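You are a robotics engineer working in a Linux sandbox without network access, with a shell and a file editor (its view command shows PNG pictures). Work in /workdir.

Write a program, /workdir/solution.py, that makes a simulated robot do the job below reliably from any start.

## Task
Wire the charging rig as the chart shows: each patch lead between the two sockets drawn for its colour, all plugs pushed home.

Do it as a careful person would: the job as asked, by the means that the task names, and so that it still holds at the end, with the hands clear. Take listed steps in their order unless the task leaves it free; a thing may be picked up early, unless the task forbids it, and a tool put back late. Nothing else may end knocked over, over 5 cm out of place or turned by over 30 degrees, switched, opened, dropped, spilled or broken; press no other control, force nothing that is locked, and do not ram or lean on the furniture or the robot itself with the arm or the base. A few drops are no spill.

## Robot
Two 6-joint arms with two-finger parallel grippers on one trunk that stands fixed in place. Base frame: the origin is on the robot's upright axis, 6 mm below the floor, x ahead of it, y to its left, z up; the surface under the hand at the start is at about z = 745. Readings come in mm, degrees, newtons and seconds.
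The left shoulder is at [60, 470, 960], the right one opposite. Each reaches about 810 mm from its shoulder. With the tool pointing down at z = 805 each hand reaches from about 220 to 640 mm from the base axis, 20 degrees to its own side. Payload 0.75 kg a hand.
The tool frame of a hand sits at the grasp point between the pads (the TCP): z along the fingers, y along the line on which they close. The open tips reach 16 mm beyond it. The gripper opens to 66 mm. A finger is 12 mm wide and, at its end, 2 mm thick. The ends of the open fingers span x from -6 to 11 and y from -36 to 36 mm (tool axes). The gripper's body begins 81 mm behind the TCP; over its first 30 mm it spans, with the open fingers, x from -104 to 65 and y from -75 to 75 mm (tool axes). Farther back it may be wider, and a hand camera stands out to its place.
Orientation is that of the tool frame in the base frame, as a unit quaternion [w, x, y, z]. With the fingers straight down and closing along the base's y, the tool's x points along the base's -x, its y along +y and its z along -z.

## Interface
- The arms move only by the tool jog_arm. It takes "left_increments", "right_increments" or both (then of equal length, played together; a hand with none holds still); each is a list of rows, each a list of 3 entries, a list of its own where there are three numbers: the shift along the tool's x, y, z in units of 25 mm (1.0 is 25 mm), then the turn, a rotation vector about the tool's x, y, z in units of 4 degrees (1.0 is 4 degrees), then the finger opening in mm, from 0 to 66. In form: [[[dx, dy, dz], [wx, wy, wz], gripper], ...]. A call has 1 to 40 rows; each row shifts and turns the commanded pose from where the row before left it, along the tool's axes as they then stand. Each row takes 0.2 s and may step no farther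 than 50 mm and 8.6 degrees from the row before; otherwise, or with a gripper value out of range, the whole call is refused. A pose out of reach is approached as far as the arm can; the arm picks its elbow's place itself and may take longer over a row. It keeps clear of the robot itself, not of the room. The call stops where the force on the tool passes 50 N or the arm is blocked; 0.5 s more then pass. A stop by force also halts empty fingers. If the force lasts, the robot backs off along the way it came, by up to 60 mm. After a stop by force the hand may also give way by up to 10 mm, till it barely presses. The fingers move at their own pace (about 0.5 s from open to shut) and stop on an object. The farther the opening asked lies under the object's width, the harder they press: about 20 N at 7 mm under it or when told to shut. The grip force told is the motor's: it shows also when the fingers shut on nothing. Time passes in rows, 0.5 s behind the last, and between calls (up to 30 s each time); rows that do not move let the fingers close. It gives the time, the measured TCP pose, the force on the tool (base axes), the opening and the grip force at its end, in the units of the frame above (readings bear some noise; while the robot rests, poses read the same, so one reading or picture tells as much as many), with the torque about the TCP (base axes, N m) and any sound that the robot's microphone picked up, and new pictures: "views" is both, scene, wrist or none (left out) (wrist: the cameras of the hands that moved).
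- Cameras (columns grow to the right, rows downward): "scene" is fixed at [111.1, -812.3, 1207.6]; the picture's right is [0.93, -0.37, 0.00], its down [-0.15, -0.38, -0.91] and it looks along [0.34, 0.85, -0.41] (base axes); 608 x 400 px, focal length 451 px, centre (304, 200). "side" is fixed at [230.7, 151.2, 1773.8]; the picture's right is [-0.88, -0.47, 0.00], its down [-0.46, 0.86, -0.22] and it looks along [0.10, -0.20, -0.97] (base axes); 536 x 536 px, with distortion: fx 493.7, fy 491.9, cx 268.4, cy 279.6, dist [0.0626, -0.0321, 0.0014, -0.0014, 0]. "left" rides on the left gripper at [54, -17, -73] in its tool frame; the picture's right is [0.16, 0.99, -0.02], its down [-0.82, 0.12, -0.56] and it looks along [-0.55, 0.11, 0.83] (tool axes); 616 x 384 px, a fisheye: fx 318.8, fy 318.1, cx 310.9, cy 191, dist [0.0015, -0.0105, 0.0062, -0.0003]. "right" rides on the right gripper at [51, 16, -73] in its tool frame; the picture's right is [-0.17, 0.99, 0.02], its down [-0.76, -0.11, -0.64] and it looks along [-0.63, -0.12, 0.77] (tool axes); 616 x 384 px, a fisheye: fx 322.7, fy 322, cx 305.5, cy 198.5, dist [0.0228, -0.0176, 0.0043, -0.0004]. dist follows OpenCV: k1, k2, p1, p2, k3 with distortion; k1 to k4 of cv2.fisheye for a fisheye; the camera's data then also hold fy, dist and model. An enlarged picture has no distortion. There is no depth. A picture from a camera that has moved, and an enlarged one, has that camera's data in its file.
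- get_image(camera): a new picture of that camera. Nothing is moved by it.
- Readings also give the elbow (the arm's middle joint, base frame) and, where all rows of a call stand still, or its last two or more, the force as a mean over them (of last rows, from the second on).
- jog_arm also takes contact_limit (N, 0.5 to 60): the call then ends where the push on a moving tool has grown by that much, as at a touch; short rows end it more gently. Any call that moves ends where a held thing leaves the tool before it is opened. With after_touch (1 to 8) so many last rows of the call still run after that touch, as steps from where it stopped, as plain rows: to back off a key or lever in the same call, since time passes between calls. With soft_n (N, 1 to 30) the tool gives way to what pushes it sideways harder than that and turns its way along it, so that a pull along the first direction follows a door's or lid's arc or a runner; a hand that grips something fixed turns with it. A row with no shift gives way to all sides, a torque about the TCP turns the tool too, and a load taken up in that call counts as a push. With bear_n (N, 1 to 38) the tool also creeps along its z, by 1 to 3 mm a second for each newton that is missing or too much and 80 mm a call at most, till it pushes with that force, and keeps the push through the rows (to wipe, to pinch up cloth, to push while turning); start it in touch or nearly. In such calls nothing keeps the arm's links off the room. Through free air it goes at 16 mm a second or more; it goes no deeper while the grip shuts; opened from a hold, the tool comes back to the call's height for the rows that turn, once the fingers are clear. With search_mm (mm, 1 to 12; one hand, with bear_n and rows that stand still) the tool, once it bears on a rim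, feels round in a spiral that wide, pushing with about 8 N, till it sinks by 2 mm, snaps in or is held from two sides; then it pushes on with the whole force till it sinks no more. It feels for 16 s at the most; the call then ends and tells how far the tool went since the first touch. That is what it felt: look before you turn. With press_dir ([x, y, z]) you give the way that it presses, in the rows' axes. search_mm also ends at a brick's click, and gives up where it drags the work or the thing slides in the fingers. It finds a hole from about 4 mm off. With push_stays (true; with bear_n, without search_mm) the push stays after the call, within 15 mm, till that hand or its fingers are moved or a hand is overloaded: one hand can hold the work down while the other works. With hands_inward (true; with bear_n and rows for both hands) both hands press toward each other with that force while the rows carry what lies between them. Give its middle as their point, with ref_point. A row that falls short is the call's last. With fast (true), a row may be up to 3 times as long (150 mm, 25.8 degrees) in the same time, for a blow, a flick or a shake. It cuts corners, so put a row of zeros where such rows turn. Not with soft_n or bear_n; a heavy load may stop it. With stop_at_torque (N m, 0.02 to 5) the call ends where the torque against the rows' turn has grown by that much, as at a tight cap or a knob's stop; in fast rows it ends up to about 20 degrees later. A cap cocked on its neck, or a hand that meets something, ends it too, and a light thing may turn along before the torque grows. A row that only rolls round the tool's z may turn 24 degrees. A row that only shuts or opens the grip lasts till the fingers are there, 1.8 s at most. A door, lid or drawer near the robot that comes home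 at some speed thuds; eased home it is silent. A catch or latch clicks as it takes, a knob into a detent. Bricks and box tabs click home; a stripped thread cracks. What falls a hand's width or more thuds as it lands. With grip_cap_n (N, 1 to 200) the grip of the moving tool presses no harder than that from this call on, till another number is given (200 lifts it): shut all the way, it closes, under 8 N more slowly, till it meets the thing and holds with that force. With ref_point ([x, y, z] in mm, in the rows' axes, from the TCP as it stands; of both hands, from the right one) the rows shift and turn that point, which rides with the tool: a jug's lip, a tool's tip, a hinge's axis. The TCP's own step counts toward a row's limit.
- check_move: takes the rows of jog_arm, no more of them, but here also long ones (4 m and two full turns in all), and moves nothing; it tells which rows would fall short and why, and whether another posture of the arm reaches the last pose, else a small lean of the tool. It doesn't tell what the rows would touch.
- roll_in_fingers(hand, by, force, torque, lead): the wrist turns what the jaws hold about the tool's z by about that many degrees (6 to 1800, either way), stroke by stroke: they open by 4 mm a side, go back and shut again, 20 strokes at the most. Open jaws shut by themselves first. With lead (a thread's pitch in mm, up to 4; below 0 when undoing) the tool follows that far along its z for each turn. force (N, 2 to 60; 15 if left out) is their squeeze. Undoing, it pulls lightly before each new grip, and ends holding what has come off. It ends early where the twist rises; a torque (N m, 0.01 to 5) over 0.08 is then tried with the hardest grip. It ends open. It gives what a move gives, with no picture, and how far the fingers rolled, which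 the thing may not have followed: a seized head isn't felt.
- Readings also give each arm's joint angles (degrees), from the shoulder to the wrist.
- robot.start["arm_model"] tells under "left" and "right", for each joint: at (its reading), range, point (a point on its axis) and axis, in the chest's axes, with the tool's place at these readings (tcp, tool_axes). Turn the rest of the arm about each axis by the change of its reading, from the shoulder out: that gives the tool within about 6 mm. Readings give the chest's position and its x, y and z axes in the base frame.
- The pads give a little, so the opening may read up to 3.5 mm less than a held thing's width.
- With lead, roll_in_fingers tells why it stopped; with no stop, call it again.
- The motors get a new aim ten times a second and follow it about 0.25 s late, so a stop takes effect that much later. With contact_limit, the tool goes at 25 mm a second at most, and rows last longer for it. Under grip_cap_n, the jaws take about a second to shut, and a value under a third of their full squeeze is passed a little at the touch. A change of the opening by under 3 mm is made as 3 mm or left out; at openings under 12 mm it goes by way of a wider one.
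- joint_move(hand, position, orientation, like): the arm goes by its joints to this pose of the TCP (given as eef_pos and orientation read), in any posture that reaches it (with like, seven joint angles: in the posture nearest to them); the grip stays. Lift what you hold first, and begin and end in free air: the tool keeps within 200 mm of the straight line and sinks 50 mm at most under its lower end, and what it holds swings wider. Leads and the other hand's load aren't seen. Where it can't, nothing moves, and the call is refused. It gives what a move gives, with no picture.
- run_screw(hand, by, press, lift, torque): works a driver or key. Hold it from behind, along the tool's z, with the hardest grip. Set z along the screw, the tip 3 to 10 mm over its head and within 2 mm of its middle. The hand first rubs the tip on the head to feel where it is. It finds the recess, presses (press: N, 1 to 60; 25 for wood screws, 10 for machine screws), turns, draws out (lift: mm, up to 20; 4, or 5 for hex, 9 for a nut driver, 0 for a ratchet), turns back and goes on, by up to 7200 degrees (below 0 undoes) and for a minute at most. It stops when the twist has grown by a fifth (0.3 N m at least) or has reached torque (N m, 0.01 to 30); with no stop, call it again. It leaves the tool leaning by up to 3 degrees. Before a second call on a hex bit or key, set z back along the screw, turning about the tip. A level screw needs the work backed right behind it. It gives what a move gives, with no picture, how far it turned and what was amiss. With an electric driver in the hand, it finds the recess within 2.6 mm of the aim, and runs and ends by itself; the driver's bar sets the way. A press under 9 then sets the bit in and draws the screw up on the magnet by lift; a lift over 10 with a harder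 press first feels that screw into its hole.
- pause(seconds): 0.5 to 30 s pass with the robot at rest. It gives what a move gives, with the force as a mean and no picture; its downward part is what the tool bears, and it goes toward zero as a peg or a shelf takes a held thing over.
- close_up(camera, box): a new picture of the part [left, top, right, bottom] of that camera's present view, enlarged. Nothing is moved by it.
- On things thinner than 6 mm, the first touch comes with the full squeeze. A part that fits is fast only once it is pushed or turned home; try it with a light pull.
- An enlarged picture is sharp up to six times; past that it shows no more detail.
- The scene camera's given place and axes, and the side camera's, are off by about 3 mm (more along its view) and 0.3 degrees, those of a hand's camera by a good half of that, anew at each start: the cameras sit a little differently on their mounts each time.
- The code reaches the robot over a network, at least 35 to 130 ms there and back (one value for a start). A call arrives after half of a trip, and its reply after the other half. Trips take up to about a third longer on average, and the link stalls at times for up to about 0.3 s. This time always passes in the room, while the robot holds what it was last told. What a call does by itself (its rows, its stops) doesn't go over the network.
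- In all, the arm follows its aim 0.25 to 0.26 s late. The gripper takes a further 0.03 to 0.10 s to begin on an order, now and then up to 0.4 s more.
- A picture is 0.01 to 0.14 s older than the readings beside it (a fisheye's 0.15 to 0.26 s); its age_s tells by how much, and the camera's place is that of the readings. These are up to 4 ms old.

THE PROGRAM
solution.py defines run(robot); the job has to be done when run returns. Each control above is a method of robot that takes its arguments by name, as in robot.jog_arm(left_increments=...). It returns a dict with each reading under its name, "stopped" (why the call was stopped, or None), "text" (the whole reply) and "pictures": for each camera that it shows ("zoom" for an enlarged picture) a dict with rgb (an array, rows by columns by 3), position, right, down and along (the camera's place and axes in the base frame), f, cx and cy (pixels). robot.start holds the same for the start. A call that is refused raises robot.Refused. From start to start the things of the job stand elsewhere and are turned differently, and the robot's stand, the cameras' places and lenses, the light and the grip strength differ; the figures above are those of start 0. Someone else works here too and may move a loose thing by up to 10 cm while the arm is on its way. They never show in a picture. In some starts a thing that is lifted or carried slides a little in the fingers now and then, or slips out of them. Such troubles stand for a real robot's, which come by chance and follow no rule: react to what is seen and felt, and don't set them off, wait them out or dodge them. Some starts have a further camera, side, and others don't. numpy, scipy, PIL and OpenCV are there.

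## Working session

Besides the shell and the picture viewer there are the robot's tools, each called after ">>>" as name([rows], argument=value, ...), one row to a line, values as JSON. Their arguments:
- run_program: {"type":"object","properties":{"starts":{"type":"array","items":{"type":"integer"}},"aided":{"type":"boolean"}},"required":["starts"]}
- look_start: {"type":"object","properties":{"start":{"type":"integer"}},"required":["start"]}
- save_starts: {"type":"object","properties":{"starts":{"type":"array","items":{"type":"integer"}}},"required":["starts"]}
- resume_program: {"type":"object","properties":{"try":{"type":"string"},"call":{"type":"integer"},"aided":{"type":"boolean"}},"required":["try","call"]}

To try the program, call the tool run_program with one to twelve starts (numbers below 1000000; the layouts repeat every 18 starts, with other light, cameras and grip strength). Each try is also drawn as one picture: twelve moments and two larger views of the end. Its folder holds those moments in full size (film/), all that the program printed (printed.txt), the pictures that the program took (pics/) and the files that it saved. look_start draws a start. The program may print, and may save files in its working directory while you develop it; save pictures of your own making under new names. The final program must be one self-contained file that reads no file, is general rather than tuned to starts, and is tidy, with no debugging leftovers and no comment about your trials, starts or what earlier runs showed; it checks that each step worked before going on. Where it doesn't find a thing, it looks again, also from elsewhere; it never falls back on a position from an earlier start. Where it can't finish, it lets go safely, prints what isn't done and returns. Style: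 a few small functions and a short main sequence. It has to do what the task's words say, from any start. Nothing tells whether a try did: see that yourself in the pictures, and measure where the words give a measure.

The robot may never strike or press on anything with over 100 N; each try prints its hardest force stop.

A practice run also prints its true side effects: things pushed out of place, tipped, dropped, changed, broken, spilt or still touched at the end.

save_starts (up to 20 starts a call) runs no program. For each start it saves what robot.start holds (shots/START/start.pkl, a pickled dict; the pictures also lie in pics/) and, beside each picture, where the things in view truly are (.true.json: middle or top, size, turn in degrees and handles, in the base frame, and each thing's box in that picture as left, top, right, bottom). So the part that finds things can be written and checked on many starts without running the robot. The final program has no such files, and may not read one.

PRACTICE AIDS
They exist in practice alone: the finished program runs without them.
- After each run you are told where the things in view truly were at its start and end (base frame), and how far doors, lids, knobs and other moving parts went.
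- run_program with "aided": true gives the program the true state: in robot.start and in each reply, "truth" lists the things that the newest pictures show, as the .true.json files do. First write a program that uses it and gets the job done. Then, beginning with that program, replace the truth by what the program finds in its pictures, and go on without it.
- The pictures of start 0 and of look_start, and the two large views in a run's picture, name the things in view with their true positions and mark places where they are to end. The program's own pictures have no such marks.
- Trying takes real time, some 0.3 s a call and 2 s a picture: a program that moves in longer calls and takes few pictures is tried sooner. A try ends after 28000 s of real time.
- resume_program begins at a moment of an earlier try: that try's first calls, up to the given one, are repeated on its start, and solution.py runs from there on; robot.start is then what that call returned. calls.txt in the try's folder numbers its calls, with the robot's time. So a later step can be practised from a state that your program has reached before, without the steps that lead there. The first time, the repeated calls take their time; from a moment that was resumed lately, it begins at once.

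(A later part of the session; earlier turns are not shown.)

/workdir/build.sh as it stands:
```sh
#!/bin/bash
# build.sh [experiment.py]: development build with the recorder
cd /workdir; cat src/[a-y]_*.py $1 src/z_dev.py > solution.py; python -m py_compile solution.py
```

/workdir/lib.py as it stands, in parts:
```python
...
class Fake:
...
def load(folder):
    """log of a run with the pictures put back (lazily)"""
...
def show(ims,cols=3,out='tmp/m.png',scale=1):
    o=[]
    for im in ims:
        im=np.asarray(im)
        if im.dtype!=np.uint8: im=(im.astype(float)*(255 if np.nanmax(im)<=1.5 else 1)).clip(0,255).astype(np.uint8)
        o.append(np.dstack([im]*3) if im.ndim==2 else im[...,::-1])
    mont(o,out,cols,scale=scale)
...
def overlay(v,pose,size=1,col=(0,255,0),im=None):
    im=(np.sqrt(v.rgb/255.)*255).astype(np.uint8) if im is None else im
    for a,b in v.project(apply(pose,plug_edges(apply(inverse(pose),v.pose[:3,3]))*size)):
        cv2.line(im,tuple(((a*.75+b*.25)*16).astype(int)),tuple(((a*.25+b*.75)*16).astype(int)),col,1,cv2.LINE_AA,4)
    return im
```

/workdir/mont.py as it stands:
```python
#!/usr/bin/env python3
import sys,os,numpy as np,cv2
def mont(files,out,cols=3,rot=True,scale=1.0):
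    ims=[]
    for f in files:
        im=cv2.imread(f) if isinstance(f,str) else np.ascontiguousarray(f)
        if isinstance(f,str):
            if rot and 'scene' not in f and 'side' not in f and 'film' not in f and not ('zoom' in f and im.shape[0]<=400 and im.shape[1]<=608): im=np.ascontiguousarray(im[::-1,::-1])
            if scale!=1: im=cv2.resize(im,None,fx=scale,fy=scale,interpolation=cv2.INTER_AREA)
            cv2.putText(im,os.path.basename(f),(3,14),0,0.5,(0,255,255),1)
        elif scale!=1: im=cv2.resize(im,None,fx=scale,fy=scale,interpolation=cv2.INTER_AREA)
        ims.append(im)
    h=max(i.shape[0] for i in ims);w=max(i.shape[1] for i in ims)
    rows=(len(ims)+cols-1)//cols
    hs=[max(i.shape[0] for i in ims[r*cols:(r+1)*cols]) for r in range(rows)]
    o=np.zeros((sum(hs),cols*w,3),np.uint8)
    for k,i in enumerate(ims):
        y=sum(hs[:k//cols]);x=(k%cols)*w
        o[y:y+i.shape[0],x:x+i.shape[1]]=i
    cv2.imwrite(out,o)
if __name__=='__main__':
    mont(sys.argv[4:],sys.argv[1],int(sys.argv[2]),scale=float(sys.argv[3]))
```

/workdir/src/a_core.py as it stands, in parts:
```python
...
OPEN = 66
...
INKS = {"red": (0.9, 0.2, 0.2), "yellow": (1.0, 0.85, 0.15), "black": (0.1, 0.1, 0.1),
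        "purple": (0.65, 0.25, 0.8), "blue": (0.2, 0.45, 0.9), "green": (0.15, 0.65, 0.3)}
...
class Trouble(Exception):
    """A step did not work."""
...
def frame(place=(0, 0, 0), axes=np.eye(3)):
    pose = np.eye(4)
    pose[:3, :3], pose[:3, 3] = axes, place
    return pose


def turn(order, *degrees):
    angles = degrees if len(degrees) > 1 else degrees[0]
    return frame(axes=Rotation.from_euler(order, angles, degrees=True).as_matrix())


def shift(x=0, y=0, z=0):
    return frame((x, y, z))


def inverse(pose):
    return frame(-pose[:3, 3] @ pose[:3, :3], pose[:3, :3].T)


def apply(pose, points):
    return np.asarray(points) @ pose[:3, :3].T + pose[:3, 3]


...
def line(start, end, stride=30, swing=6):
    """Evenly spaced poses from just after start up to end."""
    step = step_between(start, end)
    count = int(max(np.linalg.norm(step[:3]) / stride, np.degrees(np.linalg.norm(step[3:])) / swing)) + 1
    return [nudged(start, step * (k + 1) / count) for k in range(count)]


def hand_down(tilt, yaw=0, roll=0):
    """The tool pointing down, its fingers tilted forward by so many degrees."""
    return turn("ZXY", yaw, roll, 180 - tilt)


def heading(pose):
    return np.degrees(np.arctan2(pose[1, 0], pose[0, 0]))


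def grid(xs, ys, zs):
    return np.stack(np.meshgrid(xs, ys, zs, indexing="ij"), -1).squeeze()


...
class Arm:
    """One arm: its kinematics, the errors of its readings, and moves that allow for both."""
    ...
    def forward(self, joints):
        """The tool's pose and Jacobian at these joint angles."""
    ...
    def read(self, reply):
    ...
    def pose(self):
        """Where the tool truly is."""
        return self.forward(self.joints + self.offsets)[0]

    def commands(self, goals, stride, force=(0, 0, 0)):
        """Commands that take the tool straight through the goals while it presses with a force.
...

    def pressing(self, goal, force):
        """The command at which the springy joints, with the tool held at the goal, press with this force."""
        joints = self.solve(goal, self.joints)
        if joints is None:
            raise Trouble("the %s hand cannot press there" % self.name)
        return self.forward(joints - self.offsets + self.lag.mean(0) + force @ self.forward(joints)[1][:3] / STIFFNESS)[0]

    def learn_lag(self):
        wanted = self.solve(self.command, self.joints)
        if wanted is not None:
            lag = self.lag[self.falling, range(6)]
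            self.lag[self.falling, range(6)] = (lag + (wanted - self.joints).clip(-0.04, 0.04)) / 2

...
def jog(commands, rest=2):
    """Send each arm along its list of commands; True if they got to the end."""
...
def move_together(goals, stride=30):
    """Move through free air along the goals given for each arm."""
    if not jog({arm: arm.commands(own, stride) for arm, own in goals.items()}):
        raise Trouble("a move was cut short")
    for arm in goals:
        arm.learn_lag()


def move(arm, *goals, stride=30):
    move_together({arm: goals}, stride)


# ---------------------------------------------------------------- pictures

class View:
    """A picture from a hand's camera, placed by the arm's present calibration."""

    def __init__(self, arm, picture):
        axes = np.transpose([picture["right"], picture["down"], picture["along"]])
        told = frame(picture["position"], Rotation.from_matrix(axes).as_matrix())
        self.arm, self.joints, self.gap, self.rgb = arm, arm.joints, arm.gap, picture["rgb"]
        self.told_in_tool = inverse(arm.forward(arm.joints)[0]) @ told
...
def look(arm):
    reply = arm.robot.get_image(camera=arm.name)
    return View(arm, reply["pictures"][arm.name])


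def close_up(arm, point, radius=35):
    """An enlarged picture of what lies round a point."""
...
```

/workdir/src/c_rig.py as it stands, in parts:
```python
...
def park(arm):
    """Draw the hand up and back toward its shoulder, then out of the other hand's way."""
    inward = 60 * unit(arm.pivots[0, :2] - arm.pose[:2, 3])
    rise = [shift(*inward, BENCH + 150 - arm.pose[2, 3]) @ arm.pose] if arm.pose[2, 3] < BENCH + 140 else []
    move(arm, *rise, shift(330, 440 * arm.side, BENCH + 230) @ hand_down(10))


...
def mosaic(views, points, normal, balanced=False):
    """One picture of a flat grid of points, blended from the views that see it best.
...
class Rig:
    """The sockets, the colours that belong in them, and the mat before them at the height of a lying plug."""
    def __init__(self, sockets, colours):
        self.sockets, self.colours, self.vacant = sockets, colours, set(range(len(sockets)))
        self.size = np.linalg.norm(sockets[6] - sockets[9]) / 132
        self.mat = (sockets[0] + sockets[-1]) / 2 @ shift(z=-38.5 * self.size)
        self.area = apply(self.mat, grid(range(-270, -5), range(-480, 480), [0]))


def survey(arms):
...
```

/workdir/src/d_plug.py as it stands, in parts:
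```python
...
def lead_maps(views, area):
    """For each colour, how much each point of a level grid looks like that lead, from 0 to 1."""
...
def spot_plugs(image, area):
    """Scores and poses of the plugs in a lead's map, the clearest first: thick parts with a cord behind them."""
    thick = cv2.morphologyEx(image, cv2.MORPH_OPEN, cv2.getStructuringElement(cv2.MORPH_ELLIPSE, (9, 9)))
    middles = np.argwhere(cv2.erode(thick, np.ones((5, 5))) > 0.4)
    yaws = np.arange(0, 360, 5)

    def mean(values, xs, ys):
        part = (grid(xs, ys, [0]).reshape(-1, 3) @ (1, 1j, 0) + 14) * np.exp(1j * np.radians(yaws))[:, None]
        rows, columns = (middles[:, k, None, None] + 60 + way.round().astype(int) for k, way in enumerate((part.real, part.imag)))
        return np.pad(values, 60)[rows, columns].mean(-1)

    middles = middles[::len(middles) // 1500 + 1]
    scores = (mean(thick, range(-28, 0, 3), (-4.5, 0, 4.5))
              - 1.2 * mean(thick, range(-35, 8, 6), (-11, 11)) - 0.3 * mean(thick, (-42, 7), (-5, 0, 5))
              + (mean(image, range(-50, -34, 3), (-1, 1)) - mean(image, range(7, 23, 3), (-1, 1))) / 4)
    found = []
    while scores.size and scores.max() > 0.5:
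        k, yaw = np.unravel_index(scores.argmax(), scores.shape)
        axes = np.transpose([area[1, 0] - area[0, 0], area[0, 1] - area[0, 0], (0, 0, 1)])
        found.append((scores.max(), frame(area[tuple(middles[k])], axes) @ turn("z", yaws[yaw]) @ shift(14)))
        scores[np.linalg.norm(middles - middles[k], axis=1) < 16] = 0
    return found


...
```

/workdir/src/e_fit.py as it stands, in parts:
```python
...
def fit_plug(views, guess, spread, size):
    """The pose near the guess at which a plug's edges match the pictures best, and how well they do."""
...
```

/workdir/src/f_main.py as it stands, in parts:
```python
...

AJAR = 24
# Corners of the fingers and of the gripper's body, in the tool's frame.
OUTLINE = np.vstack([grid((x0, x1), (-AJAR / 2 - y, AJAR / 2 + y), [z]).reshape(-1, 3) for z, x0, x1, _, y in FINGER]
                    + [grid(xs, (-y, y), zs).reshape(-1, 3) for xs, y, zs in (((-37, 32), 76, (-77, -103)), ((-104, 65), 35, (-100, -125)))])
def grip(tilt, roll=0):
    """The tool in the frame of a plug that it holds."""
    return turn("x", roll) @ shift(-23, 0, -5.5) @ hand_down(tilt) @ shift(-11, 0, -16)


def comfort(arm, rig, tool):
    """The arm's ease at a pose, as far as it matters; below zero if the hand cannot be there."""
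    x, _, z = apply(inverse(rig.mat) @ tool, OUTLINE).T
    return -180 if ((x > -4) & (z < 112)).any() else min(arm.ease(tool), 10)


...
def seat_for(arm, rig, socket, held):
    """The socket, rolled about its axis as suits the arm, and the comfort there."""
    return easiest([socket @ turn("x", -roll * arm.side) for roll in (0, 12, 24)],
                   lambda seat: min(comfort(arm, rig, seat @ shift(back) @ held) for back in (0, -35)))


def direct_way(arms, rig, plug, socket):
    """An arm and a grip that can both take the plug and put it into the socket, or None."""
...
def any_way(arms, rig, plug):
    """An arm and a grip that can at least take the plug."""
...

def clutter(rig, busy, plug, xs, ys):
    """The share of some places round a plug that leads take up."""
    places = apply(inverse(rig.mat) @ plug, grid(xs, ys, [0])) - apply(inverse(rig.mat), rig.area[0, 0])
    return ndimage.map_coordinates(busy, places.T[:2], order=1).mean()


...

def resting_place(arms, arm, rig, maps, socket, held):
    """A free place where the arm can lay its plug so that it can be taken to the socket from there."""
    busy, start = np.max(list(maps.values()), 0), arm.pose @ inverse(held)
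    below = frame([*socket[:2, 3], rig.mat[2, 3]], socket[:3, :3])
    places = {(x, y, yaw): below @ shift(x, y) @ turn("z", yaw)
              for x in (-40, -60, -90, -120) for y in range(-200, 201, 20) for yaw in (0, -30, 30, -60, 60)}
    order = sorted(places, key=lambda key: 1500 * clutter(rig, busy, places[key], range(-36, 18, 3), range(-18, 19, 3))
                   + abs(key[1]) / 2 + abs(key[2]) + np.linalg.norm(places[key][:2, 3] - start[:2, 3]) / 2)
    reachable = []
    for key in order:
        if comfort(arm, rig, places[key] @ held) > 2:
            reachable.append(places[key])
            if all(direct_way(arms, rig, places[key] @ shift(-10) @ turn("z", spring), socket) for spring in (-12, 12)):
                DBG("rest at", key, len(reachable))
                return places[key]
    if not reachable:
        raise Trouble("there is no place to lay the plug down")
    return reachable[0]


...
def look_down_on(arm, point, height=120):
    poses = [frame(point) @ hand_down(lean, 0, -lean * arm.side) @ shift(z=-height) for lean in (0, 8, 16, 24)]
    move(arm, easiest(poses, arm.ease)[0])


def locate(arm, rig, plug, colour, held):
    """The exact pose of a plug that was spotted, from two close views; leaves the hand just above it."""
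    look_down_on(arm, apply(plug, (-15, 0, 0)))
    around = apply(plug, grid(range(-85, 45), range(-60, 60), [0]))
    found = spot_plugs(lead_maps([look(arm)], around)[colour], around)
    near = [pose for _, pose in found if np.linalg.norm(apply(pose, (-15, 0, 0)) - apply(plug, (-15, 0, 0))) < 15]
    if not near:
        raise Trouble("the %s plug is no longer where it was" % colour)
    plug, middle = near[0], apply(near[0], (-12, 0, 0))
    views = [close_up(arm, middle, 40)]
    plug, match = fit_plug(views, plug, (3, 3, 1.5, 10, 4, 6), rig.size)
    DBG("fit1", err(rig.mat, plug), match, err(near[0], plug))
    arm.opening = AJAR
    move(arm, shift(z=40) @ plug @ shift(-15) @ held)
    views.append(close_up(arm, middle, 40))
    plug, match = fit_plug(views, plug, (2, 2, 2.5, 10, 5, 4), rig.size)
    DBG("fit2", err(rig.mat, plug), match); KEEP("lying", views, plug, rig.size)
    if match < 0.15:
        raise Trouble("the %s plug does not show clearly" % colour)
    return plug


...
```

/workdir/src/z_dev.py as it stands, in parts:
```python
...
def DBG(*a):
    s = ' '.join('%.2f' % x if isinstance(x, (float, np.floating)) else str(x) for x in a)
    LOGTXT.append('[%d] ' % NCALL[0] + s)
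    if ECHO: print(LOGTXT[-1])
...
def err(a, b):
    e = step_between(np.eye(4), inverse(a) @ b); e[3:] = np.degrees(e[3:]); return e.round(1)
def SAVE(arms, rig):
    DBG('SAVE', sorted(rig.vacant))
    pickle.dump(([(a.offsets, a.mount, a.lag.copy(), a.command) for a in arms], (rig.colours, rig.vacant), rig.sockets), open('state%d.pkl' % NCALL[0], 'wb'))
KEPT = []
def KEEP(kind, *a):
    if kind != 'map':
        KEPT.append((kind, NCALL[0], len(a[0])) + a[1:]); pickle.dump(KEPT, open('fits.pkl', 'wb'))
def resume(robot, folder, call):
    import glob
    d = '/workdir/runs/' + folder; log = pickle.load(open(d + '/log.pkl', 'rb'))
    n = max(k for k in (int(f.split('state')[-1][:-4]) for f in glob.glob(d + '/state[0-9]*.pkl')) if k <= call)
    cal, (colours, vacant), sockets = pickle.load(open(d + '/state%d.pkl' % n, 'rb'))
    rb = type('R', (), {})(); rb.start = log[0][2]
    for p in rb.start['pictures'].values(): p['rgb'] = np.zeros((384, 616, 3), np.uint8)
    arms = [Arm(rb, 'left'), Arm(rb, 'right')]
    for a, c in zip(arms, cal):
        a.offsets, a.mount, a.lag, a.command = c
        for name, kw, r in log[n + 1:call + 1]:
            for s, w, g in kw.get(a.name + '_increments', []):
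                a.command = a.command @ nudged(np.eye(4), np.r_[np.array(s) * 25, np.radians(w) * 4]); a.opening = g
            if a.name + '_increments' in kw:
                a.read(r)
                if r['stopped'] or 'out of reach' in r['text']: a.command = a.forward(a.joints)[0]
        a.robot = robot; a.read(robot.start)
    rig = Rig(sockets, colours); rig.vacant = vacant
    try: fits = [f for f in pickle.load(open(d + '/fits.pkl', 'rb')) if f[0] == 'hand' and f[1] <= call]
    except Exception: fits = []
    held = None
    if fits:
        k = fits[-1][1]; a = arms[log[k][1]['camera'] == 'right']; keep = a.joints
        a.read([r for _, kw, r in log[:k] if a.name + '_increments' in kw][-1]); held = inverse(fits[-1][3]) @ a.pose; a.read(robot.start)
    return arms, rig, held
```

```bash
cd /workdir && cat >> lib.py <<'EOF'
class Run:
    """a finished run: rig, arms, and its pictures as views by call number"""
    def __init__(s,name):
        s.dir=d='/workdir/runs/'+name; s.log=load(d)
        s.saves=sorted(int(f.split('state')[-1][:-4]) for f in glob.glob(d+'/state[0-9]*.pkl'))
        cal,(colours,vac),sockets=pickle.load(open(d+'/state%d.pkl'%s.saves[0],'rb'))
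        rb=Fake(s.log[0][2]); s.arms=[Arm(rb,'left'),Arm(rb,'right')]
        for a,c in zip(s.arms,cal): a.offsets,a.mount=c[:2]
        s.rig=Rig(sockets,colours)
        s.fits=pickle.load(open(d+'/fits.pkl','rb')) if os.path.exists(d+'/fits.pkl') else []
        s.pics=[k for k,(n,kw,r) in enumerate(s.log) if kw.get('camera') in('left','right')]
        s.scans=[k for k in range(s.saves[0],len(s.log)-1) if [s.log[j][0] for j in range(k-4,k+1)]==['get_image','get_image','jog_arm','get_image','get_image']]
    def vacant(s,k): return pickle.load(open(s.dir+'/state%d.pkl'%max(n for n in s.saves if n<=k),'rb'))[1][1]
    def view(s,k):
        n,kw,r=s.log[k]; a=s.arms[kw['camera']=='right']
        a.read([r for _,w,r in s.log[:k] if a.name+'_increments' in w][-1])
        return View(a,list(r['pictures'].values())[0])
    def scan(s,k): return [s.view(j) for j in(k-4,k-3,k-1,k)]
    def fitviews(s,f): return [s.view(k) for k in s.pics if k<=f[1] and k>f[1]-8 and s.log[k][0]=='close_up'][-f[2]:]
def draw_map(R,k,mark=True):
    V=R.scan(k); im=(mosaic(V,R.rig.area,(0,0,1),True)*150).clip(0,255).astype(np.uint8); maps=lead_maps(V,R.rig.area)
    im=np.ascontiguousarray(im[::-1,::-1]); o=apply(inverse(R.rig.mat),R.rig.area[-1,-1])
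    for c in maps if mark else []:
        for sc,p in spot_plugs(maps[c],R.rig.area)[:4]:
            a,b=[tuple((o-apply(inverse(R.rig.mat)@p,(x,0,0)))[1::-1].astype(int)) for x in(-14,20)]
            cv2.arrowedLine(im,a,b,(255,255,255),1,cv2.LINE_AA,0,.2); cv2.putText(im,'%s%d'%(c[0] if c!='black' else 'k',sc*100),(a[0]+6,a[1]+25),0,.38,(255,255,255),1,cv2.LINE_AA)
    cv2.putText(im,str(k),(5,255),0,.5,(255,0,0),1)
    return im
EOF
cat > t7.py <<'EOF'
from lib import *
R=Run(sys.argv[1]); ks=[int(a) for a in sys.argv[2:]] or R.scans
t=time.time(); show([draw_map(R,k) for k in ks],2); print(R.scans,time.time()-t)
EOF
python t7.py 017_start0 99 213 360 403 436 497 598 657
```

```text
[99, 135, 173, 213, 250, 287, 321, 360, 379, 403, 417, 436, 461, 497, 515, 551, 560, 598, 621, 657, 673, 682] 5.1069793701171875
```

View /workdir/tmp/m.png

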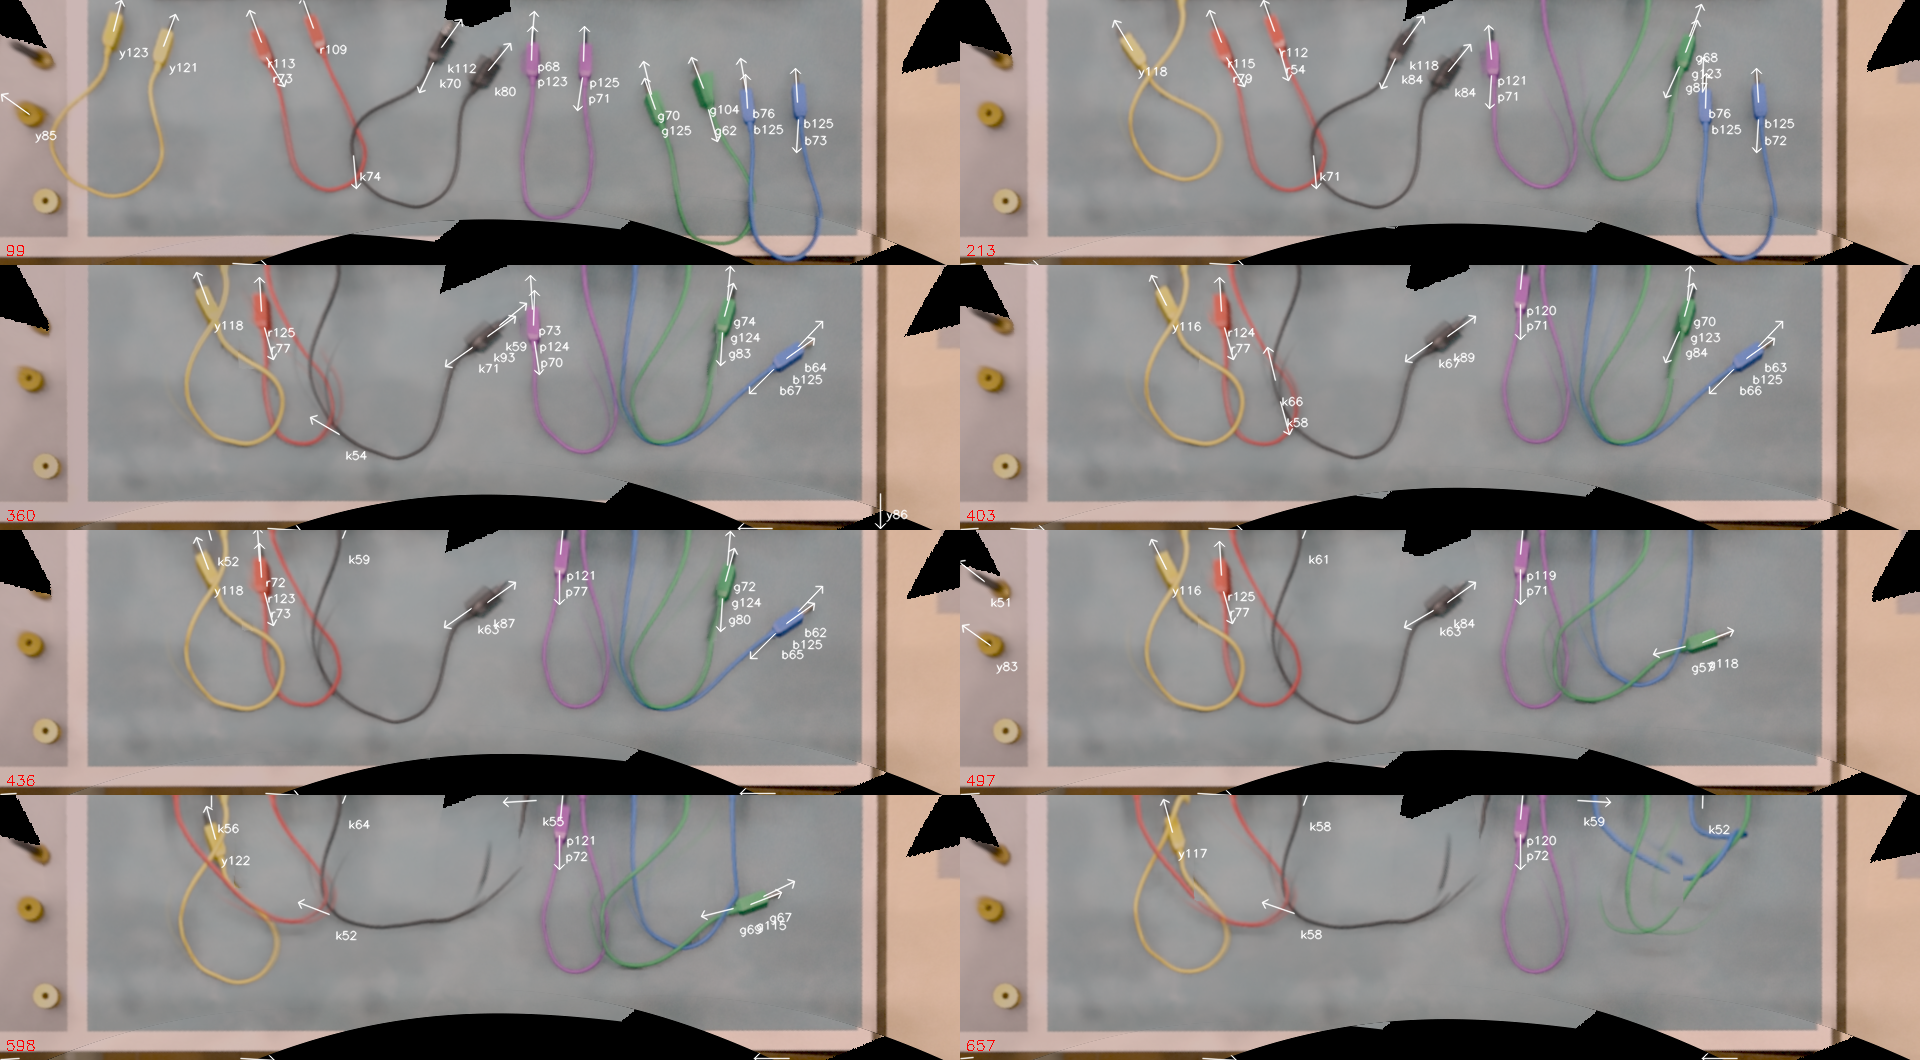

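```bash
cd /workdir && cat > t8.py <<'EOF'
from lib import *
R=Run(sys.argv[1]); sel=sys.argv[2:]; ims=[]
for f in R.fits:
    if f[0] in sel or str(f[1]) in sel:
        for v in R.fitviews(f):
            im=np.ascontiguousarray(overlay(v,f[3],f[4])[::-1,::-1]); cv2.putText(im,'%s %d'%f[:2],(5,25),0,.8,(255,255,0),2); ims.append(cv2.resize(im,(460,460),interpolation=cv2.INTER_AREA))
show(ims,4)
EOF
python t8.py 017_start0 366 503 442 300; grep "^\[\(50[0-9]\|66[0-5]\)\]" runs/017_start0/dbg.txt | cut -c1-200
```

```text
[501] fit1 [-111.3 -275.8   -1.8    9.8  -11.   -71.4] 0.33 [ 3.3  0.9 -1.8 13.4 -3.2 -1.7]
[503] fit2 [-113.4 -276.2    0.6    1.7    0.5  -71.8] 0.31
[506] down [ 0.4  2.5  1.   0.4  0.2 -0.1] [ 1.7 -2.   5.6]
[507] gap 13.00
[507] TROUBLE the fingers did not close on the plug alone
[509] SAVE [0, 1, 2, 4, 5, 6, 7, 8, 9, 10, 11]
[661] fit1 [-21.2 -84.4   0.3  -0.6  -4.6  -8.6] 0.41 [-1.1  0.9  0.3 -0.2 -4.6  1.4]
[663] fit2 [-22.  -84.3   0.9   0.1  -1.1  -8.2] 0.40
[665] STOP stopped in row 4 (right hand): the force on the tool passed its limit at 51 N (the readings are from after the stop); the commanded pose is now the measured one t: 1017.3
[665] TROUBLE a move was cut short
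```

View /workdir/tmp/m.png

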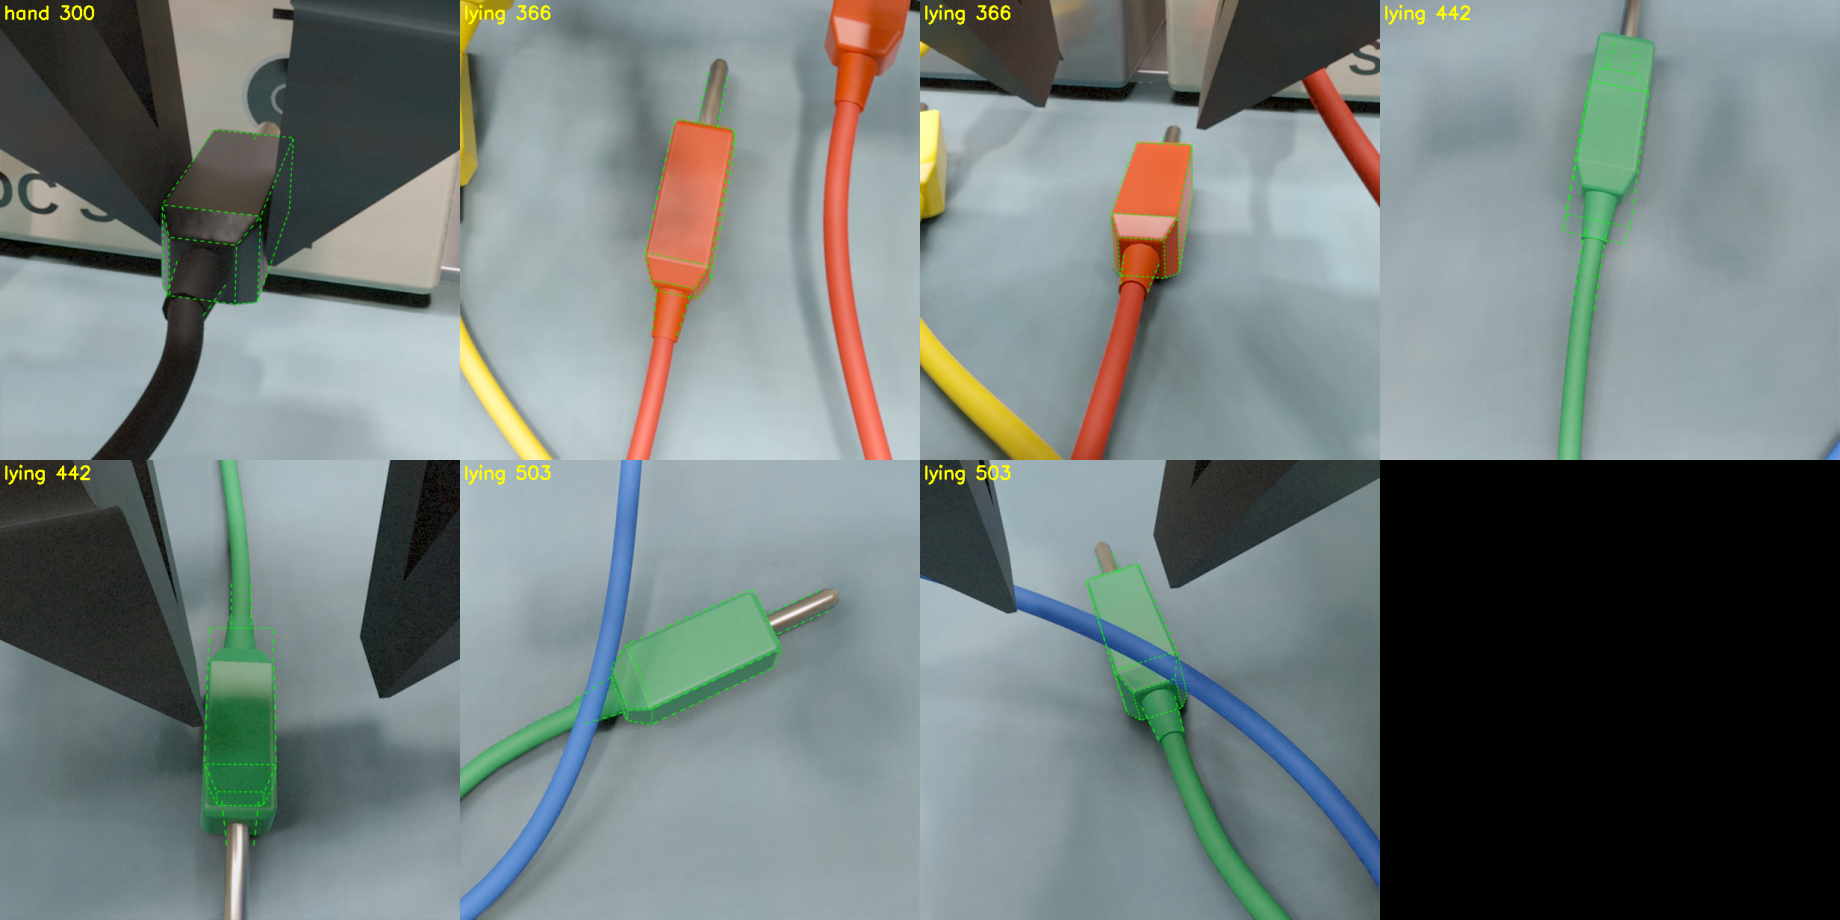

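```bash
cd /workdir && python - <<'EOF'
s=open('src/a_core.py').read()
i,j=s.index('    def pressing('),s.index('    def learn_lag')
s=s[:i]+s[j:]
s=s.replace('''def move(arm, *goals, stride=30):
    move_together({arm: goals}, stride)
''','''def move(arm, *goals, stride=30):
    move_together({arm: goals}, stride)


def relax(arm):
    """Stop pressing on whatever the hand touches."""
    jog({arm: line(arm.command, arm.forward(arm.joints + arm.lag.mean(0))[0], 10)})


def set_fingers(arm, opening):
    arm.opening = opening
    jog({arm: []}, rest=4)
''')
open('src/a_core.py','w').write(s)

s=open('src/c_rig.py').read()
s=s.replace('''        self.sockets, self.colours, self.vacant = sockets, colours, set(range(len(sockets)))
''','''        self.sockets, self.colours = sockets, colours
        self.filled = {}
''')
s=s.replace("grid(range(-270, -5), range(-480, 480), [0]))\n","""grid(range(-265, -5), range(-480, 480), [0]))

    def vacant(self, colour):
        return [k for k, own in enumerate(self.colours) if own == colour and k not in self.filled]
""")
open('src/c_rig.py','w').write(s)

s=open('src/d_plug.py').read()
s=s.replace('''        scores[np.linalg.norm(middles - middles[k], axis=1) < 16] = 0
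''','''        apart = (middles - middles[k]) @ (1, 1j) / np.exp(1j * np.radians(yaws[yaw]))
        scores[(np.abs(apart.real) < 32) & (np.abs(apart.imag) < 10)] = 0
''')
i=s.index('def scan(')
s=s[:i]+'''def scan(arms, rig, count):
    """Maps of the leads on the whole mat, seen from other places each time."""
    views, aside = [], (0, 45, -45)[count % 3]
    for x, y, tilt in ((-225, 105, 5), (-185, -105, 5))[::1]:
        move_together({arm: [rig.mat @ shift(x, y + aside + 205 * arm.side, 200) @ hand_down(tilt)] for arm in arms})
        views += [look(arm) for arm in arms]
    return lead_maps(views, rig.area)
'''
open('src/d_plug.py','w').write(s)

s=open('src/f_main.py').read()
s=s.replace("AJAR = 24","AJAR = 21")
i,j=s.index('def clutter('),s.index('def resting_place')
s=s[:i]+'''def middle(plug):
    return apply(plug, (-15, 0, 0))


def clutter(rig, busy, plug, xs, ys):
    """The share of some places round a plug that leads take up."""
    places = apply(inverse(rig.mat) @ plug, grid(xs, ys, [0])) - apply(inverse(rig.mat), rig.area[0, 0])
    return ndimage.map_coordinates(busy, places.T[:2], order=1).mean()


def next_job(rig, maps, setbacks):
    """The plug to take next and its socket: one that lies free and whose lead will not cover other plugs."""
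    busy, loose, jobs = np.max(list(maps.values()), 0), {}, []
    for colour in filter(rig.vacant, INKS):
        found = [(min(score, 1) - 0.2 * sum(np.linalg.norm(middle(plug) - place) < 20 for place in setbacks), plug)
                 for score, plug in spot_plugs(maps[colour], rig.area)]
        loose[colour] = sorted(found, key=lambda pair: -pair[0])[:len(rig.vacant(colour))]
    for colour, found in loose.items():
        DBG("spot", colour, *[np.r_[(inverse(rig.mat) @ p)[:2, 3], heading(inverse(rig.mat) @ p), s].round(2) for s, p in found])
        for (trust, plug), k in itertools.product(found, rig.vacant(colour)):
            seen_from = inverse(rig.sockets[k])
            cost = 6 * clutter(rig, busy, plug, range(-30, -6, 2), (-14, -11, 11, 14)) - 4 * trust
            for _, other in itertools.chain(*loose.values()):
                x, y, _ = middle(seen_from @ other)
                cost += (other is not plug) * (x > -190) * np.clip((40 - abs(y)) / 20, 0, 1)
            for _, other in found:
                if other is not plug:
                    crossed = (plug[1, 3] > other[1, 3]) != (k == rig.vacant(colour)[0])
                    cost += 0.3 + 1.2 * crossed + abs((seen_from @ other)[1, 3]) / 300
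            jobs.append((cost, plug, k))
    if not jobs:
        raise Trouble("no loose plug is in sight")
    return min(jobs, key=lambda job: job[0])[1:]


'''+s[j:]
i=s.index('def locate(')
s=s[:i]+'''def sight_plug(arm, rig, plug, colour):
    """A close view from above of a plug that was spotted, and its pose in that view."""
    look_down_on(arm, middle(plug))
    around = apply(plug, grid(range(-85, 45), range(-60, 60), [0]))
    maps = lead_maps([look(arm)], around)
    near = [pose for _, pose in spot_plugs(maps[colour], around) if np.linalg.norm(middle(pose) - middle(plug)) < 20]
    if not near:
        raise Trouble("there is no %s plug where one was spotted" % colour)
    view = close_up(arm, middle(near[0]), 42)
    plug, match = max((fit_plug([view], near[0] @ way_round, (3, 3, 1, 3, 1, 6), rig.size)
                       for way_round in (np.eye(4), shift(-28) @ turn("z", 180))), key=lambda fit: fit[1])
    DBG("fit1", err(rig.mat, plug), match, err(near[0], plug))
    return view, frame(plug[:3, 3]) @ turn("z", heading(plug))


def measure_plug(arm, rig, view, plug, held):
    """The plug's exact pose, with the help of a second view from just above it."""
    arm.opening = AJAR
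    move(arm, shift(z=45) @ plug @ shift(-20) @ held)
    views = [view, close_up(arm, middle(plug), 40)]
    plug, match = fit_plug(views, plug, (2, 2, 2.5, 10, 5, 4), rig.size)
    DBG("fit2", err(rig.mat, plug), match); KEEP("lying", views, plug, rig.size)
    if match < 0.18:
        raise Trouble("the plug does not show clearly")
    return plug


def take(arm, rig, plug, held, run_up):
    """Come down astride the cord, slide up to the plug and grip it; gives the tool's pose in the plug's frame."""
    goal = plug @ held
    mat = apply(plug, grid((-26, 0), (-6, 6), (-6, 6)) * rig.size)[..., 2].min()
    goal = shift(z=max(mat + 0.5 - apply(goal, OUTLINE)[:, 2].min(), 0)) @ goal
    if comfort(arm, rig, goal) < -5:
        raise Trouble("the hand cannot get at the plug")
    behind = shift(*-run_up * plug[:2, 0]) @ goal
    move(arm, shift(z=20) @ behind, stride=8)
    jog({arm: arm.commands([shift(z=7) @ behind], 5)})
    for press in (0, 5, 10):
        jog({arm: arm.commands([goal], 5, np.array([0, 0, -press]))})
        if arm.pose[2, 3] < goal[2, 3] + 1.2:
            break
    DBG("down", err(goal @ inverse(held), arm.pose @ inverse(held)), arm.force, press, run_up)
    if arm.pose[2, 3] > goal[2, 3] + 3:
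        raise Trouble("something lies under the fingers")
    set_fingers(arm, 0)
    DBG("gap", arm.gap, rig.size)
    if abs(arm.gap - 11.1 * rig.size) > 1.3:
        set_fingers(arm, AJAR)
        raise Trouble("the fingers did not close on the plug alone")
    held = inverse(plug) @ arm.pose
    return shift(held[0, 3], 0, held[2, 3]) @ hand_down(np.degrees(np.arctan2(held[0, 2], -held[2, 2])))


def lift(arm, rig, held):
    """Draw the plug out from under the sockets and raise it over the other leads."""
    back = frame(rig.mat[:3, 0] * min(-55 - (inverse(rig.mat) @ arm.pose @ inverse(held))[0, 3], 0))
    move(arm, shift(z=12) @ arm.pose, shift(z=22) @ back @ arm.pose, shift(z=62) @ back @ arm.pose, stride=15)


def in_hand(arm, rig, held):
    """The tool's pose in the frame of the plug that it holds, as the camera shows it now."""
    if arm.gap < 8:
        raise Trouble("the plug has slipped out of the fingers")
    guess = arm.pose @ inverse(held)
    views = [close_up(arm, middle(guess), 28)]
    plug, match = fit_plug(views, guess, (3, 1.2, 2.5, 1.5, 8, 1.5), rig.size)
    DBG("hand", err(guess, plug), match, arm.gap); KEEP("hand", views, plug, rig.size)
    if match < 0.15:
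        raise Trouble("the plug does not sit right in the fingers")
    return inverse(plug) @ arm.pose


def carry(arm, rig, goal, held):
    """Take the plug over the other leads to a pose."""
    move(arm, shift(z=rig.mat[2, 3] + 62 - goal[2, 3]) @ goal @ held, goal @ held, stride=15)


def let_go(arm):
    """Open the fingers a little and draw them away."""
    relax(arm)
    set_fingers(arm, AJAR)
    jog({arm: arm.commands([arm.pose @ shift(z=-22), shift(z=50) @ arm.pose @ shift(z=-22)], 15)})


def back_out(arm, rig):
    """After trouble: lay down what the hand holds and raise it."""
    x, _, height = apply(inverse(rig.mat) @ arm.pose, (11, 0, 16))
    if arm.opening == 0 and arm.gap > 2:
        away = frame(rig.mat[:3, 0] * min(-75 - x, 0)) @ arm.pose
        jog({arm: arm.commands([away, shift(z=min(2 - height, 0)) @ away], 8)})
    if arm.opening == 0 or height < 45:
        let_go(arm)
    arm.opening = OPEN


def find_hole(arm, rig, socket, held):
    """Put the pin's end into the socket; gives the seat and the grip."""
    for aside in ((0, 0.4), (0, 0.4), (0, 2), (1.8, 0), (-1.8, 0), (0, -1.5)):
        held = in_hand(arm, rig, held)
        seat, rating = seat_for(arm, rig, socket, held)
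        if rating < -5:
            raise Trouble("the plug cannot be put in as it is held")
        for back in (28, 22, 20, 19.5, 19):
            aim = seat @ shift(-back * rig.size, *aside)
            move(arm, aim @ held, stride=8)
            if back < 21 and np.linalg.norm(apply(inverse(aim) @ arm.pose @ inverse(held), (17, 0, 0))[1:]) < 1:
                break
        DBG("aimed", err(seat, arm.pose @ inverse(held)), arm.force, rating)
        jog({arm: arm.commands([seat @ shift(-8, *aside) @ held], 2.5)})
        DBG("probe", err(seat, arm.pose @ inverse(held)), arm.force)
        depth, *off = apply(inverse(seat) @ arm.pose @ inverse(held), (17 * rig.size, 0, 0))
        if depth > 3 and np.linalg.norm(off) < 4:
            return seat, held
        move(arm, seat @ shift(-35) @ held, stride=8)
    raise Trouble("the pin does not find the socket")


def push_home(arm, seat, held):
    """Push straight and ever harder, with a slight twist to and fro, till the plug snaps in."""
    for force in (14, 18, 22, 25, 28, 31, 34, 37):
        depth = (inverse(seat) @ arm.pose @ inverse(held))[0, 3]
        if depth > 5:
            break
        twists = [seat @ shift(depth) @ turn("x", roll) @ held for roll in (4, -4, 4, -4, 0)]
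        jog({arm: arm.commands(twists, 10, force * seat[:3, 0])})
        DBG("push", force, err(seat, arm.pose @ inverse(held)), arm.force, arm.gap, arm.heard)
        if "snap" in arm.heard:
            break
    let_go(arm)


def standing_out(arm, rig, seat):
    """How far a plug stands out of its seat, or None if there is none in it."""
    arm.opening = OPEN
    look_down_on(arm, apply(seat, (-40, 0, 0)), 70)
    views = [close_up(arm, middle(seat))]
    plug, match = fit_plug(views, seat @ shift(-2), (4, 0.7, 0.4, 15, 1, 1), rig.size)
    DBG("home", err(seat, plug), match); KEEP("home", views, plug, rig.size)
    return -(inverse(seat) @ plug)[0, 3] if match > 0.2 else None


def make_sure(rig, k):
    """Check that a socket's plug is home, and push it again if it is not."""
    arm, seat, held = rig.filled[k]
    for _ in range(3):
        gap = standing_out(arm, rig, seat)
        if gap is None:
            del rig.filled[k]
        if gap is None or gap < 1.8:
            return gap is not None
        arm.opening = AJAR
        for height in (40, 10, 0):
            move(arm, seat @ shift(-gap) @ held @ shift(z=-height), stride=15)
        set_fingers(arm, 0)
        push_home(arm, seat, held)
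    return False


def wire(arms, rig, maps, plug, k, run_up):
    """Take a plug to socket k, or else to a place from which it can be taken there."""
    socket = rig.sockets[k]
    arm = (direct_way(arms, rig, plug, socket) or any_way(arms, rig, plug))[0]
    park(arms[arm is arms[0]])
    view, plug = sight_plug(arm, rig, plug, rig.colours[k])
    direct = direct_way([arm], rig, plug, socket)
    planned = (direct or any_way([arm], rig, plug))[1]
    DBG("JOB", rig.colours[k], k, arm.name, bool(direct), err(rig.mat, plug), np.degrees(np.arctan2(planned[0, 2], -planned[2, 2])))
    held = take(arm, rig, measure_plug(arm, rig, view, plug, planned), planned, run_up)
    lift(arm, rig, held)
    if direct:
        carry(arm, rig, seat_for(arm, rig, socket, held)[0] @ shift(-35), held)
        seat, held = find_hole(arm, rig, socket, held)
        rig.filled[k] = arm, seat, planned
        push_home(arm, seat, held)
        make_sure(rig, k)
    else:
        held = in_hand(arm, rig, held)
        place = resting_place(arms, arm, rig, maps, socket, held)
        carry(arm, rig, shift(z=10) @ place, held)
        jog({arm: arm.commands([shift(z=1) @ place @ held], 4)})
        let_go(arm)


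def work(arms, rig):
    setbacks, unsure = [], set(range(12))
    for count in range(26):
        SAVE(arms, rig)
        plug = None
        try:
            if len(rig.filled) < len(rig.sockets):
                maps = scan(arms, rig, count)
                plug, k = next_job(rig, maps, setbacks)
                tries = sum(np.linalg.norm(middle(plug) - place) < 20 for place in setbacks)
                wire(arms, rig, maps, plug, k, (3, 22, 40)[tries % 3])
            else:
                for arm in arms:
                    park(arms[arm is arms[0]])
                    unsure -= {k for k in sorted(rig.filled) if rig.filled[k][0] is arm and make_sure(rig, k)}
                if not unsure:
                    break
        except Trouble as trouble:
            DBG("TROUBLE", trouble)
            if plug is not None:
                setbacks.append(middle(plug))
        for arm in arms:
            back_out(arm, rig)
    for arm in arms:
        park(arm)
    print("rounds", count, "unsure", unsure)


def run(robot):
    arms = [Arm(robot, "left"), Arm(robot, "right")]
    work(arms, survey(arms))
'''
open('src/f_main.py','w').write(s)
s=open('src/z_dev.py').read()
s=s.replace("sorted(rig.vacant)","sorted(rig.filled)").replace("(rig.colours, rig.vacant)","(rig.colours, {k: (a.name, s, h) for k, (a, s, h) in rig.filled.items()})")
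s=s.replace("rig.vacant = vacant","rig.filled = {k: (arms[n == 'right'], s, h) for k, (n, s, h) in vacant.items()}")
open('src/z_dev.py','w').write(s)
EOF
./build.sh
```

```text
(no output)
```

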